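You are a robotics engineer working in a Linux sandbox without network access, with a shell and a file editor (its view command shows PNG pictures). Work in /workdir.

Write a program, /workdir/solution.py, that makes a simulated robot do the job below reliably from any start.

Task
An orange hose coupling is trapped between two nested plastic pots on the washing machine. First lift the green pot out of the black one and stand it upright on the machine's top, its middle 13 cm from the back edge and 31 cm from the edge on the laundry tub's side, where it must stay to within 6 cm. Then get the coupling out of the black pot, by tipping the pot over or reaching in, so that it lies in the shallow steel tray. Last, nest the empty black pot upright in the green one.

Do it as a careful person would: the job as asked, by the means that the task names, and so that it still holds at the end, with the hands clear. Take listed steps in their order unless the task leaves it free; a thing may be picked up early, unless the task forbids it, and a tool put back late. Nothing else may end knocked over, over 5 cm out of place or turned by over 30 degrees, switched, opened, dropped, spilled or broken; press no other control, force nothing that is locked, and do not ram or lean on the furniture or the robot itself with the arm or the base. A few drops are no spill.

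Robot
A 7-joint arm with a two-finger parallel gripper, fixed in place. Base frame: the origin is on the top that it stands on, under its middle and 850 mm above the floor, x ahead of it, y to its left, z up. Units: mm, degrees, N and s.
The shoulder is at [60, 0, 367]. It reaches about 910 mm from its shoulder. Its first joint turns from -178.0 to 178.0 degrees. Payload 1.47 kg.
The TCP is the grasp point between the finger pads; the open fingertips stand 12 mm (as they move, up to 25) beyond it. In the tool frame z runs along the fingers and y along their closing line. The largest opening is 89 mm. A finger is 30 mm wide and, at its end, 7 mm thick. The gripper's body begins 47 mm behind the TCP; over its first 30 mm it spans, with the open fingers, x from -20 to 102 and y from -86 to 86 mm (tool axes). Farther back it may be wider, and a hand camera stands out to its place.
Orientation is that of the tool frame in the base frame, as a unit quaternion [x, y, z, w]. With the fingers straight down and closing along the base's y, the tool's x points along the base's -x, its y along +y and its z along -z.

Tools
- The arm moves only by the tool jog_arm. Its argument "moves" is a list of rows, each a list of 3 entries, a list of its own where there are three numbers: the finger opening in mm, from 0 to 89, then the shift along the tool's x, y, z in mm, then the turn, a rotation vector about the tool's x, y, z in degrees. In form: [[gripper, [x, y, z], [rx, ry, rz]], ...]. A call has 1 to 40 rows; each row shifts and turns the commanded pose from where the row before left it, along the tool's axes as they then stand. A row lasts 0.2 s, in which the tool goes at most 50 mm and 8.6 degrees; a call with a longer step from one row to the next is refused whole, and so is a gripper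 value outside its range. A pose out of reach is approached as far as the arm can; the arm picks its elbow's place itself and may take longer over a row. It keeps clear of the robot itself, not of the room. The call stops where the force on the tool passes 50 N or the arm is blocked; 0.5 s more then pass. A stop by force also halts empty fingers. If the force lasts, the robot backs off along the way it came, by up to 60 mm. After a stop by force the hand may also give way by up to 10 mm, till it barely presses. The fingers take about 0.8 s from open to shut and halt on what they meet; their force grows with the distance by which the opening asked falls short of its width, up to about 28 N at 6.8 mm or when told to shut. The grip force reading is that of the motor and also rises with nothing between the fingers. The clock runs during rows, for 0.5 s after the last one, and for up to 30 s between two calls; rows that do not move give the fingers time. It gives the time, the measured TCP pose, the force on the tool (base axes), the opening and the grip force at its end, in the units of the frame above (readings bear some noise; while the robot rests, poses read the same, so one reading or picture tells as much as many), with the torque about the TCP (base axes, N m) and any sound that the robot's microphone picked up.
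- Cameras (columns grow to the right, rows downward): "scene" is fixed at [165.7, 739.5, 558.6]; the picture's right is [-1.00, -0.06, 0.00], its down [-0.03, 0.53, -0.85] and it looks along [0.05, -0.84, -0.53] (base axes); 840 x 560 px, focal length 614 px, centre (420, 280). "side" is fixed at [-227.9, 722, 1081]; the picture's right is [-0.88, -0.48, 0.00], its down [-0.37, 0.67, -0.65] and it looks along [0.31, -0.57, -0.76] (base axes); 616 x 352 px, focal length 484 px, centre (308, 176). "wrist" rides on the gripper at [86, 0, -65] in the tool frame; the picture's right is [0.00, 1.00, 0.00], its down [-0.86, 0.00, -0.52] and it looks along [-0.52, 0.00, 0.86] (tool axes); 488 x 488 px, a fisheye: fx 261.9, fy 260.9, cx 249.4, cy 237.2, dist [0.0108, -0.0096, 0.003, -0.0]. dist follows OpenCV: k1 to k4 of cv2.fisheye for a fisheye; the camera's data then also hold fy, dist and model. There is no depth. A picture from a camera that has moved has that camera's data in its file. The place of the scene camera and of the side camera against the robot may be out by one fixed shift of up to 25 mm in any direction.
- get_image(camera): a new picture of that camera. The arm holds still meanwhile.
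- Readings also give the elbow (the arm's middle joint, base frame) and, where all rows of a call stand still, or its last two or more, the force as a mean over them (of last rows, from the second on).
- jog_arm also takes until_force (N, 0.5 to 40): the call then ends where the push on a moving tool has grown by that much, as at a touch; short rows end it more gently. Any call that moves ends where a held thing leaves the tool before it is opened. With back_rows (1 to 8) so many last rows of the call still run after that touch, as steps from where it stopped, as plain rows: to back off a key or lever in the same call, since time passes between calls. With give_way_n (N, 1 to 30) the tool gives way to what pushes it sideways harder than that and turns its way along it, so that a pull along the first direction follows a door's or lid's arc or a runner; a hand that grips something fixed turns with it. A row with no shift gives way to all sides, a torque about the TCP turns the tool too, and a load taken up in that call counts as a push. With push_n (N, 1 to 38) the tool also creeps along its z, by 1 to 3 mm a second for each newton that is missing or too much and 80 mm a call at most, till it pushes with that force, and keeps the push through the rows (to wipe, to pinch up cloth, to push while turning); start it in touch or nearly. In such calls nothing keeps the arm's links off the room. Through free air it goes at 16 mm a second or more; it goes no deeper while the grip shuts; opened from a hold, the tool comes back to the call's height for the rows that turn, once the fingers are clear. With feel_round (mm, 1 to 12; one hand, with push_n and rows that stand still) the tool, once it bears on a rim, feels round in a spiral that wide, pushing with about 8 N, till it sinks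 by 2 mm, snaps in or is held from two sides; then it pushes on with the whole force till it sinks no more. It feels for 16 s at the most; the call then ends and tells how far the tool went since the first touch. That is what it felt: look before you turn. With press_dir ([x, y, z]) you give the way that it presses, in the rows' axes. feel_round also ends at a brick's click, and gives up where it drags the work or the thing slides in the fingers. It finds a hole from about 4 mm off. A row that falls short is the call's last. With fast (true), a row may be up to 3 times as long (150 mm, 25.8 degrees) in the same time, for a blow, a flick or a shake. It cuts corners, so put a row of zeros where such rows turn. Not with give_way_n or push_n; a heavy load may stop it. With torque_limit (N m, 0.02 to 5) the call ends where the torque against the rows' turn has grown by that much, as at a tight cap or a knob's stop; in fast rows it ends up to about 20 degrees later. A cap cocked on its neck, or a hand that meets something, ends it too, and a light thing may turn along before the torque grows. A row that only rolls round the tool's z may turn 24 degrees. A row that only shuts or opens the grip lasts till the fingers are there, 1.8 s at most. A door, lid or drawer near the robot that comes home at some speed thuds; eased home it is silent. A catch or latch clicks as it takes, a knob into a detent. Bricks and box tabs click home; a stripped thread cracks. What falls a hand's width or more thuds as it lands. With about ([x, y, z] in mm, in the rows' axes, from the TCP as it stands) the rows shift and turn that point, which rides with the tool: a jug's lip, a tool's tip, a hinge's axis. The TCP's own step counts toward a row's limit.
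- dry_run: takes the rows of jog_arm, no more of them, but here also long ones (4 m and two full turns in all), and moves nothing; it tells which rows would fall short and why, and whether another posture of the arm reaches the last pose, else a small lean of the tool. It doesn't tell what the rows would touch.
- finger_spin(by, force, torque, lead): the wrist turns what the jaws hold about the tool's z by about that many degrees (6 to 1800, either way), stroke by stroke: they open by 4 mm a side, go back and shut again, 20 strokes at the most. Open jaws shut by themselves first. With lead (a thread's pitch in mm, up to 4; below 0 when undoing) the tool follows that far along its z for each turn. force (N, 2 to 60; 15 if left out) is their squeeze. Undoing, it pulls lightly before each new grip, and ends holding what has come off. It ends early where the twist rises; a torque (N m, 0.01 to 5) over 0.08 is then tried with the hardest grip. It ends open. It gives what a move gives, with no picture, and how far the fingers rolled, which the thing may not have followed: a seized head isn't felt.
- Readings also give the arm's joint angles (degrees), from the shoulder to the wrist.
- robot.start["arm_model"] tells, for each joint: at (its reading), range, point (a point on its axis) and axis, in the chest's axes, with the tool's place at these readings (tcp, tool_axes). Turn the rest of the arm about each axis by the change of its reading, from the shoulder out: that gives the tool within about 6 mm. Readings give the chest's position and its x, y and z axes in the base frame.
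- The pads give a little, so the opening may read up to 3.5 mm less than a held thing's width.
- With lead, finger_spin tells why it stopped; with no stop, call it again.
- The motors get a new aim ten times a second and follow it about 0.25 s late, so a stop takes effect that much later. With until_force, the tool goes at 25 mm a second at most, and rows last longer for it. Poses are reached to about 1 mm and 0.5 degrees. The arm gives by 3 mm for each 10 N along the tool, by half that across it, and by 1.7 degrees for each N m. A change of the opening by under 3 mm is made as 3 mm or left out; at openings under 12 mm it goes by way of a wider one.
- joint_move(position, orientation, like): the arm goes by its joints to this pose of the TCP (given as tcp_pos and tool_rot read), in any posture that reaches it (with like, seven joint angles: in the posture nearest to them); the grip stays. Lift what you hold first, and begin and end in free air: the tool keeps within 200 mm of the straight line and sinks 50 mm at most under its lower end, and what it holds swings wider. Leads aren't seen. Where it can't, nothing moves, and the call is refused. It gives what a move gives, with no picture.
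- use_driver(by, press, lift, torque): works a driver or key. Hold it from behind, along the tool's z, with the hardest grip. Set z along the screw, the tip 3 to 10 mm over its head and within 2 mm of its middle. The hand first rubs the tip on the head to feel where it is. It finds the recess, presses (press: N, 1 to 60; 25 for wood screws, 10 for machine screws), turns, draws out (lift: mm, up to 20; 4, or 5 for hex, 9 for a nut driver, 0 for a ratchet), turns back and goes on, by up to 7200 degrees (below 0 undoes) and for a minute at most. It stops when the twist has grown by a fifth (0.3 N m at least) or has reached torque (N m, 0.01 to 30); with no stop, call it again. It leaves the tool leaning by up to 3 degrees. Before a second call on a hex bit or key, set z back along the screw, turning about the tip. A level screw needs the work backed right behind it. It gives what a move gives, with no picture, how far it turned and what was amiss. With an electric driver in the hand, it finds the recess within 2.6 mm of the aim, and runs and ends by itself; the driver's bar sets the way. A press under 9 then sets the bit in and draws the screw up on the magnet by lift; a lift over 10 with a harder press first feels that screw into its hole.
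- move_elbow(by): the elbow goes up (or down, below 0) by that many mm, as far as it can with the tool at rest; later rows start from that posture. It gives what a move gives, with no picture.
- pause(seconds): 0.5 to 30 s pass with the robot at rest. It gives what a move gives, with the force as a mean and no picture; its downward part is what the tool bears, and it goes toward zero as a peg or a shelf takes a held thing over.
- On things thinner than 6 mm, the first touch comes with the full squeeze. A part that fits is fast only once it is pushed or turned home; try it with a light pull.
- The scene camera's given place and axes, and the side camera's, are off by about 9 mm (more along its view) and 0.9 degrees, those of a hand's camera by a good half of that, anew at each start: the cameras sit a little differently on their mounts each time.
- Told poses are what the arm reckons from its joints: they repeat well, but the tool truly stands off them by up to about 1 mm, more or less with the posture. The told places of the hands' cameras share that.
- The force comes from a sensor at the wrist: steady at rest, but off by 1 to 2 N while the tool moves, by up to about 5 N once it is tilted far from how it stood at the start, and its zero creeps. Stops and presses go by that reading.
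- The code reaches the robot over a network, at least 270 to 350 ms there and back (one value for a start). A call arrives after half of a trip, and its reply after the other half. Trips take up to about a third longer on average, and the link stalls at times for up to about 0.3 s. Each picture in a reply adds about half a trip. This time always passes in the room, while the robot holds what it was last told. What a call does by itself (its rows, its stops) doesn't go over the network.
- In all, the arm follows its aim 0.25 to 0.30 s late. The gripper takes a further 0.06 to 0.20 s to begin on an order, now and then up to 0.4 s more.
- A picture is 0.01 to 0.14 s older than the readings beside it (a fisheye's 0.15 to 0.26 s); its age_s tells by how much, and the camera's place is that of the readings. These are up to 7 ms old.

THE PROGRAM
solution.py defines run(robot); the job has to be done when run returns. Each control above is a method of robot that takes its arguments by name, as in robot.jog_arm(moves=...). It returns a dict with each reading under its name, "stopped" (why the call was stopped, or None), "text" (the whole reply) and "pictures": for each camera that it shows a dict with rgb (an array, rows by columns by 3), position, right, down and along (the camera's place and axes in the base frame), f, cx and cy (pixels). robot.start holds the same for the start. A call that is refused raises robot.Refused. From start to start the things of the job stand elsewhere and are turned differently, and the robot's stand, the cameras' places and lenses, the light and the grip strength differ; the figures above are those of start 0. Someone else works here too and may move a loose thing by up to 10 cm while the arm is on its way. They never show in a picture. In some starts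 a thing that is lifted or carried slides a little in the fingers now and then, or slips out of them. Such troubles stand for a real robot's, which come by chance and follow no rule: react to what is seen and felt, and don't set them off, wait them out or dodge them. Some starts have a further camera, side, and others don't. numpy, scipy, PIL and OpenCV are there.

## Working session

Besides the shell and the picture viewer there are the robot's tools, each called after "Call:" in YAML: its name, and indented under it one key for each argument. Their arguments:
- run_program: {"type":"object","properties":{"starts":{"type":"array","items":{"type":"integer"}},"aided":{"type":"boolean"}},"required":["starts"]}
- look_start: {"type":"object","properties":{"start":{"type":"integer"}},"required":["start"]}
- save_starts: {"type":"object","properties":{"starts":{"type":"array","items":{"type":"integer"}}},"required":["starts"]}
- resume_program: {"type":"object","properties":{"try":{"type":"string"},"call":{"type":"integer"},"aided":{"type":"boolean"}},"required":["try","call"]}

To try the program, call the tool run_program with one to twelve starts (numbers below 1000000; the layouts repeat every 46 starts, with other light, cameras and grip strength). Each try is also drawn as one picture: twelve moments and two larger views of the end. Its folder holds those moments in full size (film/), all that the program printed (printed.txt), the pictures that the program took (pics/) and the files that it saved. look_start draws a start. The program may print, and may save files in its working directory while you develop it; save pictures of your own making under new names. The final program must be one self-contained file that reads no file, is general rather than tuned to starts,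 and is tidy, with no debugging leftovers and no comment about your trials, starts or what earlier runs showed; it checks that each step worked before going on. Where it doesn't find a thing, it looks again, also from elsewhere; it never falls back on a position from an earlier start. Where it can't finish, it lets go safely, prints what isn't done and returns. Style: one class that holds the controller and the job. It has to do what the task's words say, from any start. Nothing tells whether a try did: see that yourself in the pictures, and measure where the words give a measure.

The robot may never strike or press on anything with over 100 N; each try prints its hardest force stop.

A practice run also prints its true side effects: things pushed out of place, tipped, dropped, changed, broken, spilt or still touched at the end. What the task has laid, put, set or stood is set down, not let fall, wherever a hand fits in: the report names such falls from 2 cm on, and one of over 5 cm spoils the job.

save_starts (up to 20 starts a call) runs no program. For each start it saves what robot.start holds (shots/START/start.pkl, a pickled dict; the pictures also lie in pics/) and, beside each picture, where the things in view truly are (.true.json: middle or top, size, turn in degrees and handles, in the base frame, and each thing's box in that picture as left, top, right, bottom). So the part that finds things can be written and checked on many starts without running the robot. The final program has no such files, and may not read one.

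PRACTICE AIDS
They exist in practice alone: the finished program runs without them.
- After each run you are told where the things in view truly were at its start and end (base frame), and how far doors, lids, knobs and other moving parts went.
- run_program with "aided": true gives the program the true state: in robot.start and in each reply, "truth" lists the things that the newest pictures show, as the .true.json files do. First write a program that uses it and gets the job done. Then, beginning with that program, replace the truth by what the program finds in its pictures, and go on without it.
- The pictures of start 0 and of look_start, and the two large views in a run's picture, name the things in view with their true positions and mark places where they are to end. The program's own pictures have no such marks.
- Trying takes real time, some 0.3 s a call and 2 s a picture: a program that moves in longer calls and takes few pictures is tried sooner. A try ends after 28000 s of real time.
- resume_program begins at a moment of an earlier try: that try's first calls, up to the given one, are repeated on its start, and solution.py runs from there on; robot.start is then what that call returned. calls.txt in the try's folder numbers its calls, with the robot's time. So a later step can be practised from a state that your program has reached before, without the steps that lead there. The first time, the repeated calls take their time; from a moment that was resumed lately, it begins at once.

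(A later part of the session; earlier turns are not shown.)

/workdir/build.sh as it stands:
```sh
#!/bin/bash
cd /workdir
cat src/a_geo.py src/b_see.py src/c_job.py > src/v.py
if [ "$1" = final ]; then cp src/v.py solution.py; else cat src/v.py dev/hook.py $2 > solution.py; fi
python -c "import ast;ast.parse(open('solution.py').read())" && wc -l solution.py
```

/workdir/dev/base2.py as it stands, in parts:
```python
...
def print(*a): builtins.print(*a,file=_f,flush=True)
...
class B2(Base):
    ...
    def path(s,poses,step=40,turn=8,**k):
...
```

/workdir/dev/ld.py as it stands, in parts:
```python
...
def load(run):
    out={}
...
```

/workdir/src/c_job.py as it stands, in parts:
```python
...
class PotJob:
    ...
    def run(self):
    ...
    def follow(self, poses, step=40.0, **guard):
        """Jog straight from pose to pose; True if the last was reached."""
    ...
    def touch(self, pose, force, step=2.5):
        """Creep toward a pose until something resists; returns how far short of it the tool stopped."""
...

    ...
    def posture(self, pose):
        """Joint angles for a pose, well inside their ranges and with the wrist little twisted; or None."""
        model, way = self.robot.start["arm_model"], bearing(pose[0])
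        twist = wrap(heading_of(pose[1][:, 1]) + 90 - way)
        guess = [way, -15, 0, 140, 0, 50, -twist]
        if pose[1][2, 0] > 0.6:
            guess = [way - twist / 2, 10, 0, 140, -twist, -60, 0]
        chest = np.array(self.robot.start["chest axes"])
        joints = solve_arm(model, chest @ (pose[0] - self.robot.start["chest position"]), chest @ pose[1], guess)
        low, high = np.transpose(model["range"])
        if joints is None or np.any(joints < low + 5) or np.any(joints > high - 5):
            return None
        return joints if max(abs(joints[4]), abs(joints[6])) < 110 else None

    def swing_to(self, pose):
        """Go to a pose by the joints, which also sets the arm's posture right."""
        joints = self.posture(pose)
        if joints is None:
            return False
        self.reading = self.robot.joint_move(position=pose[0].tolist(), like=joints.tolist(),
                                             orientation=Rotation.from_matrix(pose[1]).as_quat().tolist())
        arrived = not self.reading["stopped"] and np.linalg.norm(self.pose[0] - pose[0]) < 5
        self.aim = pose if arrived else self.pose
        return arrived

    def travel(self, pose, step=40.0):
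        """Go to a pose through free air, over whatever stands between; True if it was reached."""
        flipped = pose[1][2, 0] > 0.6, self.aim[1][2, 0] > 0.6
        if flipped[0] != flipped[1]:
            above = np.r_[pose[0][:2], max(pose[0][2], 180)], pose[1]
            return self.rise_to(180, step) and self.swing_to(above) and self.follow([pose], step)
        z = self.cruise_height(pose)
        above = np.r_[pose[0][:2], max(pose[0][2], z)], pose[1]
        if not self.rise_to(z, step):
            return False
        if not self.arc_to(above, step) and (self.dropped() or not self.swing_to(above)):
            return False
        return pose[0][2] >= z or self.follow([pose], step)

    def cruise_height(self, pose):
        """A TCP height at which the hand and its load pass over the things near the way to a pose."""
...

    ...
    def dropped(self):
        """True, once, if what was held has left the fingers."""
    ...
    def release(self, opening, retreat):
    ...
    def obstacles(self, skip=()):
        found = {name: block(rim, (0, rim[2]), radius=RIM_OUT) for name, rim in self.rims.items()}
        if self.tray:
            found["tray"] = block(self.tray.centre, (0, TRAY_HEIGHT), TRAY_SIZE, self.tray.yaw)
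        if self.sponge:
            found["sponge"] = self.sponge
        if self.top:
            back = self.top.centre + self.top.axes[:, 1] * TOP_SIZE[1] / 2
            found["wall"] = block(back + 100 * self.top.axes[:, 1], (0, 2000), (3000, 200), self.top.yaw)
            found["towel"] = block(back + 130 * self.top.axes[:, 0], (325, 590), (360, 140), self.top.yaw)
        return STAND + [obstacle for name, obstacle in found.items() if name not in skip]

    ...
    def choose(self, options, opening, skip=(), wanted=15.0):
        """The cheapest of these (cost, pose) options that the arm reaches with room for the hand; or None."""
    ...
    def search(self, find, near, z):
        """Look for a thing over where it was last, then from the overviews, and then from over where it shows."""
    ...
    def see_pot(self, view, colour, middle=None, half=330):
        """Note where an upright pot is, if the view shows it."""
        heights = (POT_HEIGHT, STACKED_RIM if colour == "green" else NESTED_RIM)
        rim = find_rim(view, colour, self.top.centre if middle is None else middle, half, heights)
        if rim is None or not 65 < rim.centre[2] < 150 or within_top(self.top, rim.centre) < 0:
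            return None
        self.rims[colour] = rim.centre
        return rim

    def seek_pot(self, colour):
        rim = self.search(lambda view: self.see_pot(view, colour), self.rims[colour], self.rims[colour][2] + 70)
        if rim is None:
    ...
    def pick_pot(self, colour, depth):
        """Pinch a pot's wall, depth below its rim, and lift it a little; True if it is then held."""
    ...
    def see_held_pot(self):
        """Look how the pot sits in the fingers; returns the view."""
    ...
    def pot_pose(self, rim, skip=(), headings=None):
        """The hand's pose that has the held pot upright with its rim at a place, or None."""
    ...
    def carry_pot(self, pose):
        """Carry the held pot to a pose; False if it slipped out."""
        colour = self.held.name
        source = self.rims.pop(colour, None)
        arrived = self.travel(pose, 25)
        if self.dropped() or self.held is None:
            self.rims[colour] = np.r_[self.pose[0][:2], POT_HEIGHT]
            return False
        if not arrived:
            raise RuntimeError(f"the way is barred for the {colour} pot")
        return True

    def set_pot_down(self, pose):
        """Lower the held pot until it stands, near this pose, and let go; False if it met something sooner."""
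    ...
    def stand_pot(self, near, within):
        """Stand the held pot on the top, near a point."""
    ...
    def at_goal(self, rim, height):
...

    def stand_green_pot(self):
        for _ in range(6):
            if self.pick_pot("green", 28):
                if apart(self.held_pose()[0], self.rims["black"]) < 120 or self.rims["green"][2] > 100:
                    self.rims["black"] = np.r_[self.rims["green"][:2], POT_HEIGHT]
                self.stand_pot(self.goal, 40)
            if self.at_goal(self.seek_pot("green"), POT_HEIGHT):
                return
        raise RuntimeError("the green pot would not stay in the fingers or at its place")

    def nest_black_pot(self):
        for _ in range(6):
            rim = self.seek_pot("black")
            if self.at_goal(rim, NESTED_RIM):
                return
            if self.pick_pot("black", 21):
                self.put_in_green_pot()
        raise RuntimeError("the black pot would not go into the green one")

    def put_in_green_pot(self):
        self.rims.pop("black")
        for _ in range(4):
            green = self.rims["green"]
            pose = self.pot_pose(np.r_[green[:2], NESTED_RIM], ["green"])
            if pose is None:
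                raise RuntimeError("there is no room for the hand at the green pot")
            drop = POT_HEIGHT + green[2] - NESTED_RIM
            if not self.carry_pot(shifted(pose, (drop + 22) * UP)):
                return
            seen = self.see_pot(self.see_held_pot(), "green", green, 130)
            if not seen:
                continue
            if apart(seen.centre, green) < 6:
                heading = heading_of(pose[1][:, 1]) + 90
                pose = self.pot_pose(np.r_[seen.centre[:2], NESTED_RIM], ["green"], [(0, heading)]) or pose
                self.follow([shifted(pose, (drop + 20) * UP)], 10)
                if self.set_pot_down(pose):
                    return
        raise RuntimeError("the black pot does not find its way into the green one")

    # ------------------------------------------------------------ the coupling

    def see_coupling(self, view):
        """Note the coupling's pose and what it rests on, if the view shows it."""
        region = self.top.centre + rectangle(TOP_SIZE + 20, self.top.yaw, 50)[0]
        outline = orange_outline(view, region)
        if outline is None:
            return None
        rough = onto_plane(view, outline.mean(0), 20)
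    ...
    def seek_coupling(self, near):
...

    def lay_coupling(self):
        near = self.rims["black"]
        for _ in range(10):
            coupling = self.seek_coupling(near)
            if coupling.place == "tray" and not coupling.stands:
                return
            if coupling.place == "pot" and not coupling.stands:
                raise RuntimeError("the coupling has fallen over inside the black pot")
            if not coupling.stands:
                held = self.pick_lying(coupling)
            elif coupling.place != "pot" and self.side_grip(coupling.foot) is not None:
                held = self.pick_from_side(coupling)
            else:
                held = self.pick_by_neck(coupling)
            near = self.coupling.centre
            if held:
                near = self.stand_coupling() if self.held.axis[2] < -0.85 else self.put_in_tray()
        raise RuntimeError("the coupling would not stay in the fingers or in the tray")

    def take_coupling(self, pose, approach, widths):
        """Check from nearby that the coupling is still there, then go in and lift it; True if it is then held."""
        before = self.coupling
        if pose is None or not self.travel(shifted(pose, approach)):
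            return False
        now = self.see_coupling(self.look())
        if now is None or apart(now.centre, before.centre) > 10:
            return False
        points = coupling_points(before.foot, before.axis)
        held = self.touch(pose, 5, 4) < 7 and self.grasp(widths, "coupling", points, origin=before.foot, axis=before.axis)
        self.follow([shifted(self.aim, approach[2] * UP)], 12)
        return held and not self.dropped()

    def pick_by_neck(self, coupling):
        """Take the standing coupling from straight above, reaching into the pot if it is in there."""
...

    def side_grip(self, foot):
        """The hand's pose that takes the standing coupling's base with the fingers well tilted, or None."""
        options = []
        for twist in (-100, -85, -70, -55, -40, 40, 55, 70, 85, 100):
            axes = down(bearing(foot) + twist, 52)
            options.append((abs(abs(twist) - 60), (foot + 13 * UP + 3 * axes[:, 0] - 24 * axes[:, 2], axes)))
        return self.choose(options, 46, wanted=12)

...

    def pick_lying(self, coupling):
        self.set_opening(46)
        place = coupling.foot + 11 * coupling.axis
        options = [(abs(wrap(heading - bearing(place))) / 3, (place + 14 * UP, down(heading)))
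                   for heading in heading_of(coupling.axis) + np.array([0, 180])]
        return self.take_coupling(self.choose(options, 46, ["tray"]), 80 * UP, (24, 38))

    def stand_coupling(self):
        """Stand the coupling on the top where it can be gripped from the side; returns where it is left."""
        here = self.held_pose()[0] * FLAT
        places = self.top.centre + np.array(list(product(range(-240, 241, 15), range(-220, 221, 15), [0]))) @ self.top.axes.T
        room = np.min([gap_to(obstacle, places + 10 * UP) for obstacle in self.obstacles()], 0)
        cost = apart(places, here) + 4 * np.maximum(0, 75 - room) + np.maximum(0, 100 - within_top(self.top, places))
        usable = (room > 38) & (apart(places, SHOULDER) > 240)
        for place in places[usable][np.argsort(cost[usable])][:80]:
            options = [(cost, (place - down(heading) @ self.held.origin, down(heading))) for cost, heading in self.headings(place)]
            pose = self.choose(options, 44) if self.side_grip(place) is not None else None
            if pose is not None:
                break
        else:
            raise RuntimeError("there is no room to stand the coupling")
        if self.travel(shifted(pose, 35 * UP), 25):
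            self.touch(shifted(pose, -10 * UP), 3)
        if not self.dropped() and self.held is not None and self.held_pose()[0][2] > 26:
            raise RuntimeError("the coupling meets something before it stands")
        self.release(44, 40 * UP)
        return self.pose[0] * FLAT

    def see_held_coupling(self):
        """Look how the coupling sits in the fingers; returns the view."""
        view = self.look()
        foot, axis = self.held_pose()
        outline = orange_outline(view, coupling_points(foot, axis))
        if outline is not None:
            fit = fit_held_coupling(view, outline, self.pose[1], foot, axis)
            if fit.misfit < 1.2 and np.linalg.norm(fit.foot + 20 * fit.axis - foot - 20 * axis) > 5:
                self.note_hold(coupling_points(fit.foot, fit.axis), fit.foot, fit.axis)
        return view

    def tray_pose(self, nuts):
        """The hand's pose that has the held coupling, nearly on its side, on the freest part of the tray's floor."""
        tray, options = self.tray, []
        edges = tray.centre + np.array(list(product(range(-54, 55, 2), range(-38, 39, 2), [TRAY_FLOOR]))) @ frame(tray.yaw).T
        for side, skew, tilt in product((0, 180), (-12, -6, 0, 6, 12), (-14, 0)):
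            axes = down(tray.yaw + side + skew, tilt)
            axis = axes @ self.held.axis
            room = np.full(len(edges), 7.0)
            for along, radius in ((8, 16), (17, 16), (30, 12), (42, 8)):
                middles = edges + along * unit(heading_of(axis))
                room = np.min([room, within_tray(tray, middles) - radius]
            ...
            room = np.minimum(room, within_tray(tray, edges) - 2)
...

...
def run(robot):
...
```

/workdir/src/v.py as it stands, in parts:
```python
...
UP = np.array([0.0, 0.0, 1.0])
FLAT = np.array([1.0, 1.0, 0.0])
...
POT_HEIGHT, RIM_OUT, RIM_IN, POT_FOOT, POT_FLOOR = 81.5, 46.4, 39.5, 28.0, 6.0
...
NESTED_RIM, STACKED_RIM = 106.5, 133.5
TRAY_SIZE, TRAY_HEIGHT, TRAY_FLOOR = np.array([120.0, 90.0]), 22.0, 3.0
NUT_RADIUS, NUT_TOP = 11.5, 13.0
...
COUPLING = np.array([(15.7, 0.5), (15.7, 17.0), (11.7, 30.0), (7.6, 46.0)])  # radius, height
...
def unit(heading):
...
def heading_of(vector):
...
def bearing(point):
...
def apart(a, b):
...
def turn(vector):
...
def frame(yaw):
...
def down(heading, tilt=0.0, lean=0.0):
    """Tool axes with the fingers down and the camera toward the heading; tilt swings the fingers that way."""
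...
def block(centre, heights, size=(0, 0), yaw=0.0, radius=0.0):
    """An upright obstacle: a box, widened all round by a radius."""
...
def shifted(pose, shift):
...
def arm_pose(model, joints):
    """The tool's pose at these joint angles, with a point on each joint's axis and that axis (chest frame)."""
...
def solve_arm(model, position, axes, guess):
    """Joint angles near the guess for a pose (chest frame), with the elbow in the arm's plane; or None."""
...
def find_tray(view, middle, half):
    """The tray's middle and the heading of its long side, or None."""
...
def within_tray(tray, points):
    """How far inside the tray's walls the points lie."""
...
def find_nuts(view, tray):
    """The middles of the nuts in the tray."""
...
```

View /workdir/runs/008_start3/film.png

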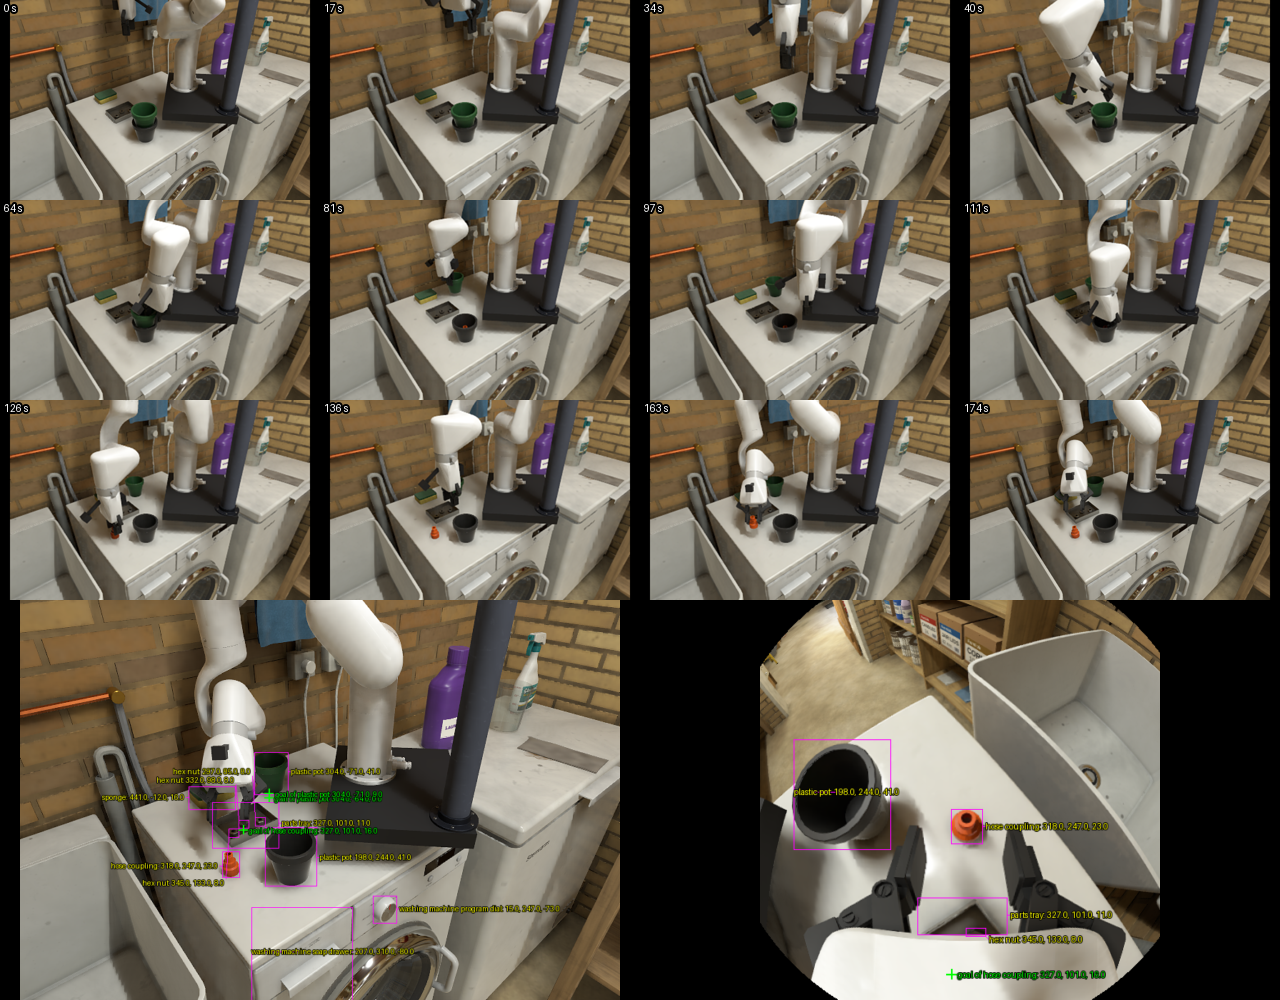

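```bash
cd /workdir && tail -8 runs/008_start3/calls.txt | cut -c1-300; cat runs/008_start3/printed.txt; python - <<'E'
import pickle
s=pickle.load(open('shots/3/start.pkl','rb'))
print(s['arm_model'])
E
cat dev/base2.py | sed -n 1,140p
```

```text
57 149.6 s jog_arm
58 151.7 s jog_arm
59 153.4 s jog_arm
60 162.8 s jog_arm
61 168.1 s jog_arm
62 169.8 s jog_arm
63 171.3 s jog_arm
64 173.6 s jog_arm
Stopped: it found no way there; nothing moved. Not done: lay the coupling in the tray; nest the black pot in the green one.
{'at': [-72.79, -61.02, 41.68, 150.26, 35.69, 84.37, 126.49], 'range': [[-175.0, 175.0], [-116.0, 118.0], [-175.0, 175.0], [-3.0, 181.0], [-175.0, 175.0], [-95.0, 178.0], [-175.0, 175.0]], 'point': [[60.0, 0.0, 0.0], [60.0, 0.0, 0.0], [-15.8, 244.8, 142.0], [23.1, 237.0, 176.3], [266.2, -14.7, 205.8], [266.2, -14.7, 205.8], [311.5, -75.9, 108.9]], 'axis': [[0.0, 0.0, 1.0], [0.9552, 0.2958, 0.0], [-0.2588, 0.8356, 0.4846], [0.6181, 0.5288, -0.5817], [0.5929, -0.7994, -0.0966], [0.8031, 0.5958, -0.0014], [-0.0002, -0.0021, -1.0]], 'slides': [False, False, False, False, False, False, False], 'tcp': [311.5, -76.2, -40.9], 'tool_axes': [[-1.0, -0.0015, 0.0002], [-0.0015, 1.0, -0.0021], [-0.0002, -0.0021, -1.0]]}

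import builtins
_f=open('out.txt','w')
def print(*a): builtins.print(*a,file=_f,flush=True)
def unit(h): return np.array([np.cos(np.radians(h)),np.sin(np.radians(h)),0])
def azim(p): return np.degrees(np.arctan2(p[1],p[0]-60))
class B2(Base):
    def __init__(s,r):
        super().__init__(r); s.ap=s.pos; s.aR=s.R; s.tag=''
    def go(s,p,R=None,step=40,turn=8,grip=None,**k):
        if grip is not None: s.grip=grip
        s.path([(np.array(p,float),s.aR if R is None else R)],step,turn,**k)
    def path(s,poses,step=40,turn=8,**k):
        rows=[];p0,R0=s.ap,s.aR
        for p,R in poses:
            rv=Rot.from_matrix(R0.T@R).as_rotvec()
            n=int(max(1,np.ceil(np.linalg.norm(p-p0)/step),np.ceil(np.degrees(np.linalg.norm(rv))/turn)))
            for i in range(n):
                Ri=R0@Rot.from_rotvec(rv*i/n).as_matrix()
                rows.append([float(s.grip),(Ri.T@(p-p0)/n).tolist(),np.degrees(rv/n).tolist()])
            p0,R0=p,R
        while rows:
            s.last=s.r.jog_arm(moves=rows[:40],**k); rows=rows[40:]
            if s.last['stopped']: break
        e=s.pos-p0; er=np.degrees(Rot.from_matrix(s.R@R0.T).magnitude())
        if s.last['stopped'] or np.linalg.norm(e)>5: s.ap,s.aR=s.pos,s.R
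        else: s.ap,s.aR=p0,R0
        s.say('go',p0.round(0),'e',e.round(1),round(er,1))
    def say(s,*a):
        l=s.last
        print(s.tag,*a,'|',l['time'],'F',l['ft_force'],'w',l['grip_width'],'j',np.round(l['joint angles']).astype(int).tolist(),(l['stopped'] or '')[:70])
    def jm(s,p,R):
        jm(s,p,R); s.ap,s.aR=np.array(p,float),R
    def pic(s,tag,cam='wrist'):
        r=s.r.get_image(camera=cam)
        s.log.append((tag,cam,r['pictures'][cam],{k:v for k,v in s.last.items() if k!='pictures'},r.get('truth')))
        print('   T',tag,[(t['name'][:4],t['centre'],t['tilt']) for t in r['truth'] if t['name'] in('plastic pot','hose coupling','parts tray')])
        return r['truth']
    def arc(s,p,R,**k):
        p=np.array(p,float);a0,a1=azim(s.ap),azim(p);r0=np.hypot(s.ap[0]-60,s.ap[1]);r1=np.hypot(p[0]-60,p[1])
        n=int(max(1,np.ceil(abs(a1-a0)/7))); rv=Rot.from_matrix(R@s.aR.T).as_rotvec(); P=[]
        for i in range(1,n+1):
            t=i/n;q=np.array([60,0,s.ap[2]+(p[2]-s.ap[2])*t])+unit(a0+(a1-a0)*t)*(r0+(r1-r0)*t)
            P.append((q,Rot.from_rotvec(rv*t).as_matrix()@s.aR))
        s.path(P,**k)
def near(T,name,p):
    return min([t for t in T if t['name']==name],key=lambda t:np.linalg.norm(np.array(t['centre'])-p))
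def pinch(c,top,h,depth):
    R0=down(h); y=R0[:,1]
    R=R0@Rot.from_euler('x',-11,degrees=True).as_matrix()
    rim=np.array([*c[:2],top])-y*41
    return rim-R[:,2]*(25-depth),R
Z=np.array([0,0,1.])
def run(robot):
    b=B2(robot)
    try: job(b,robot)
    finally: b.save()
def job(b,robot):
    T=robot.start['truth']
    c=np.array(max([t for t in T if t['name']=='plastic pot'],key=lambda t:t['centre'][2])['centre'])*[1,1,0]
    top=[t for t in T if t['name']=='washing machine top'][0]
    ex=unit(top['yaw']); ey=unit(top['yaw']+90); goal=np.array(top['top'])+10*ex+136*ey
    phi=azim(c); S=np.array([60,0,0.])
    if b.pos[2]<300: b.go(b.pos+unit(azim(b.pos))*90+Z*120)
    b.jm(S+unit(phi)*250+Z*420,down(phi)); b.pic('s1')
    f=azim(goal)+45
    b.arc(S+unit(f)*250+Z*400,down(f)); b.pic('s2')
    b.arc(c+Z*320,down(phi-65)); b.pic('c1')
    b.go(c+Z*300,down(phi+65)); b.pic('c2')
    b.go(c+Z*210,down(phi+65)); b.pic('c3')
    b.go(c+Z*220+unit(phi)*40,down(phi,-25)); b.pic('c4')
    b.go(c+Z*210,down(phi-65)); T=b.pic('c5')
    b.grip=36
    for i in range(3):
        c=np.array(near(T,'plastic pot',c+Z*100)['centre'])*[1,1,0]; h=azim(c)-25
        p,R=pinch(c,133,h,28)
        b.go(p-R[:,2]*50,R); T=b.pic('pre_green')
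        if np.linalg.norm(np.array(near(T,'plastic pot',c+Z*100)['centre'][:2])-c[:2])<3: break
    b.go(p,R,step=15)
    b.setgrip(0); b.pic('grip_green')
    b.go(p+Z*50,R,step=10); b.pic('lift_green')
    hg=top['yaw']+90+10
    p,R=pinch(goal,81,hg,28)
    b.arc(p+Z*102,R,step=25); b.pic('carry_green')
    b.go(p+Z*10,R); b.pic('low_green')
    b.go(p-Z*15,R,step=2,until_force=3); b.pic('down_green')
    b.setgrip(30)
    b.go(b.ap-R[:,2]*70,R); T=b.pic('rel_green')
    tray=near(T,'parts tray',c)
    b.arc(c+Z*160,down(azim(c)),); T=b.pic('over_black')
    b.grip=34
    for i in range(3):
        k=np.array(near(T,'hose coupling',c)['centre'])*[1,1,0]; h=azim(k)
        b.go(k+Z*120,down(h)); T=b.pic('pre_coup')
        if np.linalg.norm(np.array(near(T,'hose coupling',c)['centre'][:2])-k[:2])<3: break
    b.go(k+Z*61,step=10,until_force=6)
    b.setgrip(0); b.pic('grip_coup')
    b.go(k+Z*150,step=15); T=b.pic('lift_coup')
    tc=np.array(tray['centre'])*[1,1,0]
    s=(k+tc)/2; s=S+unit(azim(s))*max(270,np.linalg.norm(s-S)); d=azim(s)+55
    b.go(s+Z*150,down(d)); b.pic('carry_coup')
    b.go(s+Z*64); b.go(s+Z*40,step=2,until_force=3); b.pic('down_coup')
    b.setgrip(46)
    R=down(d,52)
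    tip=s+Z*13+R[:,0]*3
    p=tip-R[:,2]*24
    b.go(b.ap+Z*15); b.pic('open_coup')
    b.go(p+Z*15,R,step=10); b.pic('tilt_coup'); b.go(p,R,step=5,until_force=5); b.pic('tilt2_coup')
    b.setgrip(0); b.pic('regrip_coup'); b.pic('regrip_scene','scene')
    ax=R.T@Z; foot=R.T@(s-b.ap)
    b.go(p+Z*60,R,step=15)
    h=tray['yaw']+180
    R=down(h,-10)
    b.go(tc+Z*150,R); T=b.pic('tray1')
    tray=near(T,'parts tray',tc); tc=np.array(tray['centre'])*[1,1,0]; h=tray['yaw']+180; R=down(h,-10)
    a=R@ax; low=-(Z-a*a[2]); low/=np.linalg.norm(low)
    edge=tc+unit(tray['yaw'])*49+unit(tray['yaw']+90)*23+Z*3
    p=edge-low*16-R@foot
    b.go(p+Z*35,R); b.pic('tray2')
    b.go(p+Z*8,R);b.go(p-Z*8,R,step=2,until_force=2.5); b.pic('tray_down'); b.pic('tray_scene','scene')
    b.setgrip(39); b.pic('tray_open')
    b.go(b.ap+Z*50,step=15); b.pic('tray_rel')
    b.go(tc+Z*160,down(h)); T=b.pic('tray_done')
    print([t for t in T if t['name'] in('hex nut','hose coupling')])
    b.grip=36
    for i in range(3):
        c=np.array(near(T,'plastic pot',c+Z*40)['centre'])*[1,1,0]; h=azim(c)-25
        p,R=pinch(c,81,h,21)
        b.go(p-R[:,2]*50,R); T=b.pic('pre_black')
        if np.linalg.norm(np.array(near(T,'plastic pot',c+Z*40)['centre'][:2])-c[:2])<3: break
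    b.go(p,R,step=15)
    b.setgrip(0); b.pic('grip_black')
    b.go(p+Z*100,R,step=15); b.pic('lift_black')
    p,R=pinch(goal,81,hg,21)
    b.arc(p+Z*100,R,step=25); T=b.pic('carry_black')
    g=near(T,'plastic pot',goal+Z*40)['centre']; p,R=pinch(g,81,hg,21)
    b.go(p+Z*95,R); b.go(p+Z*40,R,step=10); b.pic('low_black')
    b.go(p+Z*10,R,step=2,until_force=3); b.pic('down_black')
    b.setgrip(30)
    b.go(b.ap-R[:,2]*70,R); b.pic('rel_black')
```

```bash
cd /workdir && for r in 003_start4 004_start4 005_start4; do echo == $r; sed -n '/^def job/,$p;/^def run/,$p' runs/$r/solution.py | uniq | cut -c1-170 | tail -45; done; cat dev/feas.py
```

```text
== 003_start4
def run(robot):
    b=Base(robot)
    T=robot.start['truth']; T=T['things'] if isinstance(T,dict) else T
    pots=sorted([t for t in T if t['name']=='plastic pot'],key=lambda t:t['centre'][2])
    c=np.array(pots[1]['centre'][:2]); 
    top=[t for t in T if t['name']=='washing machine top'][0]
    a=np.radians(top['yaw']); ex=np.array([np.cos(a),np.sin(a)]); ey=np.array([-ex[1],ex[0]])
    goal=np.array(top['top'][:2])+10*ex+136*ey
    b.go([*(c+[60,0]),330],down(180)); print(b.last['text'])
    r=b.pic(); print(r['text'])
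    b.go([*(c+[60,0]),230],down(180)); b.pic()
    b.go([*(c+[0,0]),200],down(225)); b.pic()
    R=down(225); y=R[:2,1]
    p=c+y*40.5
    b.go([*p,180],R,grip=40); b.pic(); b.pic('scene')
    b.go([*p,135],R,step=15); b.pic(); b.pic('scene')
    b.setgrip(0); b.pic(); b.pic('scene')
    b.go([*p,160],R,step=5)
    b.go([*p,240],R,step=15); r=b.pic(); b.pic('scene'); print(r['truth'])
    R=down(180); y=R[:2,1]
    b.go([*(goal+y*40.5),200],R); r=b.pic(); print(r['truth'])
    b.go([*(goal+y*40.5),100],R)
    b.go([*(goal+y*40.5),70],R,step=3,until_force=4);  b.pic('scene')
    b.setgrip(40)
    b.go([*(goal+y*40.5),230],R); r=b.pic(); print(r['truth'])
    b.go([*(c+[86,0]),200],down(180),grip=89); r=b.pic(); print(r['truth'])
    b.go([*(c+[76,0]),120],down(180)); r=b.pic(); print(r['truth'])
    b.go([*(c+[40,0]),140],down(180)); r=b.pic(); print(r['truth'])
    b.go([*(c+[40,0]),240],down(180)); b.pic('scene')
    b.save()
== 004_start4
def run(robot):
    b=Base(robot)
    T=robot.start['truth']
    pots=sorted([t for t in T if t['name']=='plastic pot'],key=lambda t:t['centre'][2])
    c=np.array(pots[1]['centre'][:2]); 
    top=[t for t in T if t['name']=='washing machine top'][0]
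    a=np.radians(top['yaw']); ex=np.array([np.cos(a),np.sin(a)]); ey=np.array([-ex[1],ex[0]])
    goal=np.array(top['top'][:2])+10*ex+136*ey
    b.jm([350,50,400],down(10)); b.pic()
    R=down(40); x=R[:2,0]; y=R[:2,1]
    b.go([*(c),300],R); b.pic()
    b.go([*(c),200],R); b.pic()
    p=c+y*40.5
    b.go([*p,180],R,grip=40); b.pic()
    b.go([*p,141],R,step=15); b.pic(); b.pic('scene')
    b.setgrip(0); tr(b.pic()); b.pic('scene')
    b.go([*p,160],R,step=5)
    b.go([*p,240],R,step=15); r=b.pic(); b.pic('scene'); tr(r)
    R=down(-20); y=R[:2,1]
    b.go([*(goal+y*40.5),200],R); r=b.pic(); tr(r)
    b.go([*(goal+y*40.5),105],R)
    b.go([*(goal+y*40.5),70],R,step=3,until_force=3);  tr(b.pic('scene'))
    b.setgrip(40)
    b.go([*(goal+y*40.5),230],R); r=b.pic(); tr(r)
    R=down(40); x=R[:2,0]; y=R[:2,1]
    b.go([*(c-86*x*0.6),230],R,grip=89); r=b.pic(); tr(r)
    b.go([*(c-76*x),120],R); r=b.pic(); tr(r)
    b.go([*(c-40*x),140],R); r=b.pic(); tr(r)
    b.go([*(c),140],R); r=b.pic(); tr(r)
    b.go([*(c),240],R); b.pic('scene')
    b.save()
== 005_start4
    c=np.array(pots[1]['centre'][:2]); 
    top=[t for t in T if t['name']=='washing machine top'][0]
    a=np.radians(top['yaw']); ex=np.array([np.cos(a),np.sin(a)]); ey=np.array([-ex[1],ex[0]])
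    goal=np.array(top['top'][:2])+10*ex+136*ey
    b.jm([350,50,400],down(10))
    p,R=pinch(c,133,40,28)
    b.go(p-R[:,2]*60,R,grip=36)
    b.go(p,R,step=15)
    b.setgrip(0); tr(b.pic())
    b.go(p+[0,0,20],R,step=5); tr(b.pic())
    b.go(p+[0,0,60],R,step=15); tr(b.pic()); b.pic('scene')
    p,R=pinch(goal,81,-20,28)
    b.go(p+[0,0,112],R); tr(b.pic())
    b.go(p+[0,0,10],R)
    b.go(p+[0,0,-10],R,step=2,until_force=3); tr(b.pic())
    b.setgrip(30)
    b.go(b.pos-R[:,2]*60,R); b.go(b.pos+[0,0,40],R)
    R=down(40); x=R[:2,0]
    b.go([*c,150],R,grip=32); T=tr(b.pic())
    k=near(T,'hose coupling',[*c,0])
    b.go([*k[:2],110],R); b.pic()
    b.go([*k[:2],59],R,step=5,until_force=3); tr(b.pic()); b.pic('scene')
    b.setgrip(0); tr(b.pic())
    b.go([*k[:2],160],R,step=15); tr(b.pic()); b.pic('scene')
    s=np.array([300,30])
    b.go([*s,160],R); b.go([*s,65],R); b.go([*s,45],R,step=2,until_force=3); tr(b.pic())
    b.setgrip(60)
    b.go([*s,120],R); tr(b.pic())
    b.go([*(s-x*30),100],down(40,-35)); tr(b.pic())
    b.go([*(s+x*10),80],down(40,-35)); tr(b.pic())
    b.go([*(s+x*10),160],down(40)); T=tr(b.pic())
    c=near(T,'plastic pot',[*c,40])[:2]; g=near(T,'plastic pot',[*goal,40])[:2]
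    p,R=pinch(c,81,40,15)
    b.go(p-R[:,2]*60,R,grip=36)
    b.go(p,R,step=15)
    b.setgrip(0); tr(b.pic())
    b.go(p+[0,0,20],R,step=5); tr(b.pic())
    b.go(p+[0,0,100],R,step=15); tr(b.pic())
    p,R=pinch(g,81,-20,15)
    b.go(p+[0,0,100],R); tr(b.pic())
    b.go(p+[0,0,50],R); tr(b.pic())
    b.go(p+[0,0,0],R,step=2,until_force=3); tr(b.pic())
    b.setgrip(30)
    b.go(b.pos-R[:,2]*60,R); tr(b.pic()); b.pic('scene')
    b.save()
import sys; sys.path.insert(0,'dev')
from base import *
m=pickle.load(open('shots/4/start.pkl','rb'))['arm_model']
for s in (0,1,2,4,11,12,15,16,26,29,7):
    T=json.load(open(f'shots/{s}/pics/000_scene.true.json'))['things']
    tr=[t for t in T if t['name']=='parts tray'][0]
    a=np.radians(tr['yaw']); ex=np.array([np.cos(a),np.sin(a),0]); ey=np.array([-ex[1],ex[0],0])
    c=np.array([*tr['centre'][:2],0])
    for dd in (-20,0,20):
        R=down(tr['yaw']+dd,58)
        base=c+45*ex+22*ey+[0,0,17]
        p=base-R[:,2]*52
        q,e=ik(m,p,R); print(s,tr['centre'][:2],dd,q.round(0),round(e,1),fk(m,q)[2][4].round(0),R[:,2].round(2))
```

```bash
cd /workdir && python - <<'E'
import json,glob,numpy as np
for s in range(30):
    T={}
    for f in glob.glob(f'shots/{s}/**/*.true.json',recursive=True):
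        d=json.load(open(f))
        d=d if isinstance(d,list) else d.get('things',d)
        for t in d: T.setdefault(t['name'],t)
    top=T['washing machine top']; tr=T.get('parts tray'); p=T.get('plastic pot'); sp=T.get('sponge')
    y=np.radians(top['yaw']); R=np.array([[np.cos(y),np.sin(y)],[-np.sin(y),np.cos(y)]]); c=np.array(top['top'][:2])
    m=lambda q:(R@(np.array(q[:2])-c)).round().astype(int).tolist()
    pol=lambda q:(int(np.degrees(np.arctan2(q[1],q[0]-60))),int(np.hypot(q[0]-60,q[1])))
    print(s,'yaw',top['yaw'],'sh',m([60,0]),'pot',m(p['centre']),pol(p['centre']),'tray',tr and (m(tr['centre']),pol(tr['centre']),round((tr['yaw']-top['yaw']+180)%360-180)),'sp',sp and m(sp['centre']))
E
```

```text
0 yaw -135.0 sh [37, -132] pot [-221, -231] (65, 276) tray ([-210, -40], (24, 264), 0) sp [-210, 120]
1 yaw -135.0 sh [88, -82] pot [-163, -154] (61, 260) tray ([-153, 35], (18, 267), 0) sp [-153, 195]
2 yaw -135.0 sh [138, -132] pot [-220, -243] (62, 374) tray ([-210, -53], (32, 356), 0) sp [-209, 107]
3 yaw -135.0 sh [138, -83] pot [-132, -155] (59, 279) tray ([-122, 35], (20, 285), 0) sp [-123, 195]
4 yaw -135.0 sh [88, -133] pot [-220, -112] (41, 308) tray ([-210, 77], (9, 364), 0) sp [-209, 238]
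5 yaw -135.0 sh [88, -133] pot [-220, -244] (64, 327) tray ([-210, -54], (30, 307), 0) sp [-210, 105]
6 yaw -135.0 sh [138, -132] pot [-134, -154] (49, 273) tray ([-124, 35], (12, 311), 0) sp None
7 yaw -135.0 sh [37, -132] pot [-267, -155] (49, 304) tray ([-257, 35], (15, 339), 0) sp [-257, 195]
8 yaw -135.0 sh [88, -133] pot [-219, -233] (63, 322) tray ([-210, -43], (28, 310), 0) sp None
9 yaw -135.0 sh [138, -132] pot [-124, -155] (49, 262) tray ([-113, 35], (11, 301), 0) sp None
10 yaw -135.0 sh [138, -132] pot [-143, -154] (49, 281) tray ([-133, 35], (13, 318), 0) sp [-133, 195]
11 yaw -135.0 sh [88, -133] pot [-220, -107] (40, 308) tray ([-210, 84], (8, 368), 0) sp [-210, 244]
12 yaw -135.0 sh [138, -132] pot [-262, -154] (48, 400) tray ([-252, 35], (21, 424), 0) sp [-252, 195]
13 yaw -135.0 sh [88, -82] pot [-220, -194] (65, 327) tray ([-210, -5], (30, 307), 0) sp [-210, 155]
14 yaw -135.0 sh [138, -132] pot [-177, -154] (48, 315) tray ([-167, 35], (16, 347), 0) sp [-167, 195]
15 yaw 180.0 sh [120, -125] pot [-104, -155] (7, 226) tray ([-94, 35], (-36, 267), 0) sp None
16 yaw -135.0 sh [138, -83] pot [-257, -155] (55, 401) tray ([-247, 35], (28, 402), 0) sp [-247, 194]
17 yaw -135.0 sh [138, -83] pot [-148, -155] (59, 294) tray ([-138, 35], (21, 299), 0) sp None
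18 yaw -135.0 sh [138, -132] pot [-220, -112] (41, 358) tray ([-210, 77], (13, 406), 0) sp None
19 yaw -135.0 sh [138, -83] pot [-141, -155] (59, 287) tray ([-131, 35], (21, 293), 0) sp None
20 yaw -135.0 sh [88, -133] pot [-220, -237] (63, 324) tray ([-210, -47], (28, 309), 0) sp None
21 yaw -135.0 sh [88, -133] pot [-220, -122] (43, 307) tray ([-210, 67], (11, 358), 0) sp None
22 yaw -135.0 sh [88, -82] pot [-178, -154] (60, 275) tray ([-168, 35], (20, 281), 0) sp None
23 yaw -135.0 sh [138, -132] pot [-139, -155] (49, 278) tray ([-130, 35], (12, 316), 0) sp None
24 yaw -135.0 sh [88, -133] pot [-177, -156] (49, 265) tray ([-167, 34], (11, 304), 0) sp None
25 yaw -135.0 sh [88, -82] pot [-267, -154] (56, 362) tray ([-257, 35], (26, 364), 0) sp [-257, 196]
26 yaw -135.0 sh [138, -132] pot [-115, -155] (50, 254) tray ([-106, 35], (10, 295), 0) sp None
27 yaw -135.0 sh [88, -82] pot [-220, -196] (65, 327) tray ([-210, -6], (30, 307), 0) sp None
28 yaw -135.0 sh [138, -83] pot [-120, -155] (60, 267) tray ([-110, 35], (19, 273), 0) sp None
29 yaw -135.0 sh [138, -132] pot [-105, -154] (50, 243) tray ([-95, 35], (9, 286), 0) sp [-95, 195]
```

```bash
cd /workdir && cat > dev/feas2.py <<'E'
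import sys,json,pickle; sys.path.insert(0,'src')
from v import *
m=pickle.load(open('shots/4/start.pkl','rb'))['arm_model']
for s in (0,1,4,12,15,29):
    T=json.load(open(f'shots/{s}/pics/000_scene.true.json'))['things']
    tr=[t for t in T if t['name']=='parts tray'][0]
    c=np.array([*tr['centre'][:2],0.])
    for roll in (0,30,45,60,90):
      for dd in (0,):
        R=down(tr['yaw']+dd,58)@turn([0,0,-roll])
        foot=c+frame(tr['yaw'])@[40,22,16]
        p=foot-R[:,2]*55
        way=bearing(p)
        q=solve_arm(m,p-[0,0,367],R,[way,10,0,130,0,100,150-roll])
        P=arm_pose(m,q)[2]+[0,0,367] if q is not None else None
        print(s,roll,dd,None if q is None else (q.round(0).tolist(),P[3].round().tolist(),P[4].round().tolist()), 'cam z',round(R[2,0],2))
E
python dev/feas2.py
```

```text
0 0 0 ([31.0, 46.0, 0.0, 114.0, -12.0, 78.0, 175.0], [271.0, 126.0, 535.0], [435.0, 223.0, 240.0]) cam z 0.85
0 30 0 ([31.0, 46.0, 0.0, 114.0, -12.0, 78.0, 145.0], [271.0, 126.0, 535.0], [435.0, 223.0, 240.0]) cam z 0.73
0 45 0 ([31.0, 46.0, 0.0, 114.0, -12.0, 78.0, 130.0], [271.0, 126.0, 535.0], [435.0, 223.0, 240.0]) cam z 0.6
0 60 0 ([31.0, 46.0, 0.0, 114.0, -12.0, 78.0, 115.0], [271.0, 126.0, 535.0], [435.0, 223.0, 240.0]) cam z 0.42
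0 90 0 ([31.0, 45.0, 0.0, 114.0, -12.0, 78.0, 85.0], [271.0, 126.0, 535.0], [435.0, 223.0, 240.0]) cam z 0.0
1 0 0 ([27.0, 46.0, 0.0, 114.0, -15.0, 77.0, 174.0], [278.0, 113.0, 535.0], [447.0, 202.0, 240.0]) cam z 0.85
1 30 0 ([28.0, 46.0, 0.0, 114.0, -15.0, 77.0, 144.0], [278.0, 113.0, 535.0], [447.0, 202.0, 240.0]) cam z 0.73
1 45 0 ([28.0, 46.0, 0.0, 114.0, -15.0, 77.0, 129.0], [278.0, 114.0, 535.0], [447.0, 202.0, 240.0]) cam z 0.6
1 60 0 ([28.0, 46.0, 0.0, 114.0, -15.0, 77.0, 114.0], [278.0, 114.0, 535.0], [447.0, 202.0, 240.0]) cam z 0.42
1 90 0 ([28.0, 45.0, 0.0, 114.0, -15.0, 77.0, 84.0], [278.0, 113.0, 535.0], [447.0, 202.0, 240.0]) cam z 0.0
4 0 0 ([21.0, 56.0, 0.0, 92.0, -21.0, 88.0, 167.0], [315.0, 96.0, 487.0], [547.0, 183.0, 239.0]) cam z 0.85
4 30 0 ([21.0, 56.0, 0.0, 92.0, -21.0, 88.0, 137.0], [315.0, 96.0, 487.0], [547.0, 183.0, 239.0]) cam z 0.73
4 45 0 ([21.0, 56.0, 0.0, 92.0, -21.0, 88.0, 122.0], [315.0, 96.0, 487.0], [547.0, 183.0, 239.0]) cam z 0.6
4 60 0 ([21.0, 56.0, 0.0, 92.0, -21.0, 88.0, 107.0], [315.0, 96.0, 487.0], [547.0, 183.0, 239.0]) cam z 0.42
4 90 0 ([21.0, 56.0, 0.0, 92.0, -21.0, 88.0, 77.0], [315.0, 96.0, 487.0], [547.0, 183.0, 239.0]) cam z 0.0
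12 0 0 ([28.0, 69.0, 0.0, 65.0, -15.0, 102.0, 168.0], [318.0, 137.0, 422.0], [583.0, 278.0, 239.0]) cam z 0.85
12 30 0 ([28.0, 69.0, 0.0, 65.0, -15.0, 102.0, 138.0], [318.0, 137.0, 422.0], [583.0, 278.0, 239.0]) cam z 0.73
12 45 0 ([28.0, 69.0, 0.0, 65.0, -15.0, 102.0, 123.0], [318.0, 137.0, 422.0], [583.0, 278.0, 239.0]) cam z 0.6
12 60 0 ([28.0, 69.0, 0.0, 65.0, -15.0, 102.0, 108.0], [318.0, 137.0, 422.0], [583.0, 278.0, 239.0]) cam z 0.42
12 90 0 ([28.0, 69.0, 0.0, 65.0, -15.0, 102.0, 78.0], [318.0, 137.0, 422.0], [583.0, 278.0, 239.0]) cam z 0.0
15 0 0 ([-24.0, 44.0, 0.0, 117.0, -21.0, 75.0, 172.0], [282.0, -98.0, 539.0], [450.0, -172.0, 240.0]) cam z 0.85
15 30 0 ([-24.0, 44.0, 0.0, 117.0, -21.0, 75.0, 142.0], [282.0, -98.0, 539.0], [450.0, -172.0, 240.0]) cam z 0.73
15 45 0 ([-24.0, 44.0, 0.0, 117.0, -21.0, 75.0, 127.0], [282.0, -98.0, 539.0], [450.0, -172.0, 240.0]) cam z 0.6
15 60 0 ([-24.0, 44.0, 0.0, 117.0, -21.0, 75.0, 112.0], [282.0, -98.0, 539.0], [450.0, -172.0, 240.0]) cam z 0.42
15 90 0 ([-24.0, 44.0, 0.0, 117.0, -21.0, 75.0, 82.0], [282.0, -98.0, 539.0], [450.0, -172.0, 240.0]) cam z 0.0
29 0 0 ([21.0, 47.0, 0.0, 112.0, -20.0, 78.0, 171.0], [292.0, 91.0, 530.0], [475.0, 163.0, 240.0]) cam z 0.85
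29 30 0 ([21.0, 47.0, 0.0, 112.0, -20.0, 78.0, 141.0], [292.0, 91.0, 530.0], [475.0, 163.0, 240.0]) cam z 0.73
29 45 0 ([21.0, 47.0, 0.0, 112.0, -20.0, 78.0, 126.0], [292.0, 91.0, 530.0], [475.0, 163.0, 240.0]) cam z 0.6
29 60 0 ([21.0, 47.0, 0.0, 112.0, -20.0, 78.0, 111.0], [292.0, 91.0, 530.0], [475.0, 163.0, 240.0]) cam z 0.42
29 90 0 ([21.0, 47.0, 0.0, 112.0, -20.0, 78.0, 81.0], [292.0, 91.0, 530.0], [475.0, 163.0, 240.0]) cam z 0.0
```

```bash
cd /workdir && cp -r src src_008 && python - <<'E'
import re
p='src/c_job.py'; s=open(p).read()
def rep(a,b):
    global s
    assert s.count(a)==1,(s.count(a),a)
    s=s.replace(a,b)
def cut(start,end,new=''):
    global s
    i=s.index(start); j=s.index(end,i)
    s=s[:i]+new+s[j:]
rep('''        if pose[1][2, 0] > 0.6:
            guess = [way - twist / 2, 10, 0, 140, -twist, -60, 0]
''','')
rep("return joints if max(abs(joints[4]), abs(joints[6])) < 110 else None","return joints if abs(joints[4]) < 100 and abs(joints[6]) < 140 else None")
rep('''        self.reading = self.robot.joint_move(position=pose[0].tolist(), like=joints.tolist(),
                                             orientation=Rotation.from_matrix(pose[1]).as_quat().tolist())
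''','''        try:
            self.reading = self.robot.joint_move(position=pose[0].tolist(), like=joints.tolist(),
                                                 orientation=Rotation.from_matrix(pose[1]).as_quat().tolist())
        except self.robot.Refused:
            return False
''')
cut("        flipped = pose[1][2, 0]","        z = self.cruise_height(pose)")
rep('''        if self.tray:
            found["tray"] = block(self.tray.centre, (0, TRAY_HEIGHT), TRAY_SIZE, self.tray.yaw)
''','''        if self.tray:
            found["tray"] = block(self.tray.centre, (0, TRAY_HEIGHT), TRAY_SIZE, self.tray.yaw)
''')
rep("        source = self.rims.pop(colour, None)\n","        self.rims.pop(colour, None)\n")
cut("    def stand_green_pot(self):","    # ------------------------------------------------------------ the coupling",'''    def stand_green_pot(self):
        for _ in range(6):
            if self.pick_pot("green", 28):
                self.stand_pot(self.goal, 40)
            if self.at_goal(self.seek_pot("green"), POT_HEIGHT):
                return
        raise RuntimeError("the green pot would not stay in the fingers or at its place")

    def nest_black_pot(self):
        for _ in range(7):
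            rim = self.seek_pot("black")
            if self.at_goal(rim, NESTED_RIM):
                return
            if self.pick_pot("black", 21) and not self.put_in_green_pot() and self.held is not None:
                self.stand_pot(rim, 200)
                if not self.at_goal(self.seek_pot("green"), POT_HEIGHT):
                    self.stand_green_pot()
        raise RuntimeError("the black pot would not go into the green one")

    def put_in_green_pot(self):
        """Lower the held black pot into the green one; False if that is not at its place or not hit."""
        self.rims.pop("black")
        for _ in range(4):
            green = self.rims["green"]
            pose = self.pot_pose(np.r_[green[:2], NESTED_RIM], ["green"])
            over = (2 * POT_HEIGHT - NESTED_RIM + 20) * UP
            if pose is None or not self.at_goal(green, POT_HEIGHT) or not self.carry_pot(shifted(pose, over)):
                return False
            seen = self.see_pot(self.see_held_pot(), "green", green, 130)
            if seen is None:
                return False
            if apart(seen.centre, green) < 6:
                heading = heading_of(pose[1][:, 1]) + 90
                pose = self.pot_pose(np.r_[green[:2], NESTED_RIM], ["green"], [(0, heading)]) or pose
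                self.follow([shifted(pose, over)], 10)
                if self.set_pot_down(pose):
                    return True
        return False

''')
rep('''        self.rims[colour] = rim.centre
        return rim
''','''        self.rims[colour] = rim.centre
        if colour == "green" and rim.centre[2] > NESTED_RIM:
            self.rims["black"] = np.r_[rim.centre[:2], POT_HEIGHT]
        return rim
''')
cut("    def lay_coupling(self):","    def take_coupling(",'''    def lay_coupling(self):
        near = self.rims["black"]
        for _ in range(8):
            coupling = self.seek_coupling(near)
            if coupling.place == "tray" and not coupling.stands:
                return
            if coupling.place == "pot" and not coupling.stands:
                raise RuntimeError("the coupling has fallen over inside the black pot")
            held = self.pick_by_neck(coupling) if coupling.stands else self.pick_lying(coupling)
            near = self.put_in_tray() if held else self.coupling.centre
        raise RuntimeError("the coupling would not stay in the fingers or in the tray")

''')
cut("    def side_grip(self, foot):","    def pick_lying(")
cut("    def stand_coupling(self):","    def see_held_coupling(")
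cut("    def tray_pose(self, nuts):","def run(robot):",'''    def tray_pose(self):
        """The hand's pose that has the held coupling on the freest part of the tray's floor, tilted past its balance."""
        tray, options = self.tray, []
        edges = tray.centre + np.array(list(product(range(-54, 55, 2), range(-38, 39, 2), [TRAY_FLOOR]))) @ frame(tray.yaw).T
        grips = [(55, -45), (55, 45)] if self.held.axis[2] < -0.7 else [(0, 0)]
        for side, skew, (tilt, roll) in product((0, 180), (-12, -6, 0, 6, 12), grips):
            axes = down(tray.yaw + side + skew, tilt) @ turn(roll * UP)
            axis = axes @ self.held.axis
            room = np.minimum(7.0, within_tray(tray, edges) - 2)
            for along, radius in ((8, 16), (17, 16), (30, 12), (42, 8)):
                middles = edges + along * unit(heading_of(axis))
                room = np.min([room, within_tray(tray, middles) - radius]
                              + [apart(middles, nut) - radius - NUT_RADIUS for nut in tray.nuts], 0)
            best = np.argmax(room - 0.001 * apart(edges, tray.centre))
            under = UP - axis * axis[2]
            position = edges[best] + COUPLING[0, 0] * under / np.linalg.norm(under) - axes @ self.held.origin
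            position[2] = TRAY_FLOOR - (self.held.points @ axes.T)[:, 2].min()
            options.append((0.1 * abs(skew) - room[best], (position, axes)))
        return self.choose(options, 36, ["tray"], wanted=8)

    def see_tray(self, view):
        tray = find_tray(view, self.top.centre, 320)
        if tray:
            self.tray, tray.nuts = tray, find_nuts(view, tray)
        return tray

    def put_in_tray(self):
        """Lay the held coupling in the tray; returns where it is left."""
        for _ in range(4):
            tray = self.search(self.see_tray, (self.tray or self.top).centre, 130)
            if self.dropped() or self.held is None:
                return self.pose[0] * FLAT
            pose = self.tray_pose() if tray else None
            if pose is None or not self.travel(shifted(pose, 45 * UP), 25):
                continue
            if self.dropped() or self.held is None:
                return self.pose[0] * FLAT
            still = find_tray(self.see_held_coupling(), tray.centre, 130)
            self.say("still", still and apart(still.centre, tray.centre), still and still.score, self.held.origin.round(1))
            if still is None or apart(still.centre, tray.centre) > 10:
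                continue
            pose = self.tray_pose() or pose
            if self.follow([shifted(pose, 45 * UP), shifted(pose, 28 * UP)], 15):
                self.touch(shifted(pose, -8 * UP), 2.5)
            self.say("down", (self.pose[0] - pose[0]).round(1), ((pose[0] - tray.centre) @ frame(tray.yaw)).round())
            self.robot.get_image(camera="scene")
            if self.dropped() or self.pose[0][2] - pose[0][2] < 12:
                self.release(self.reading["grip_width"] + 10, 30 * (UP - self.aim[1][:, 2]))
                return tray.centre
        raise RuntimeError("the coupling could not be set down in the tray")


''')
open(p,'w').write(s)
E
./build.sh
```

```text
1160 solution.py
```

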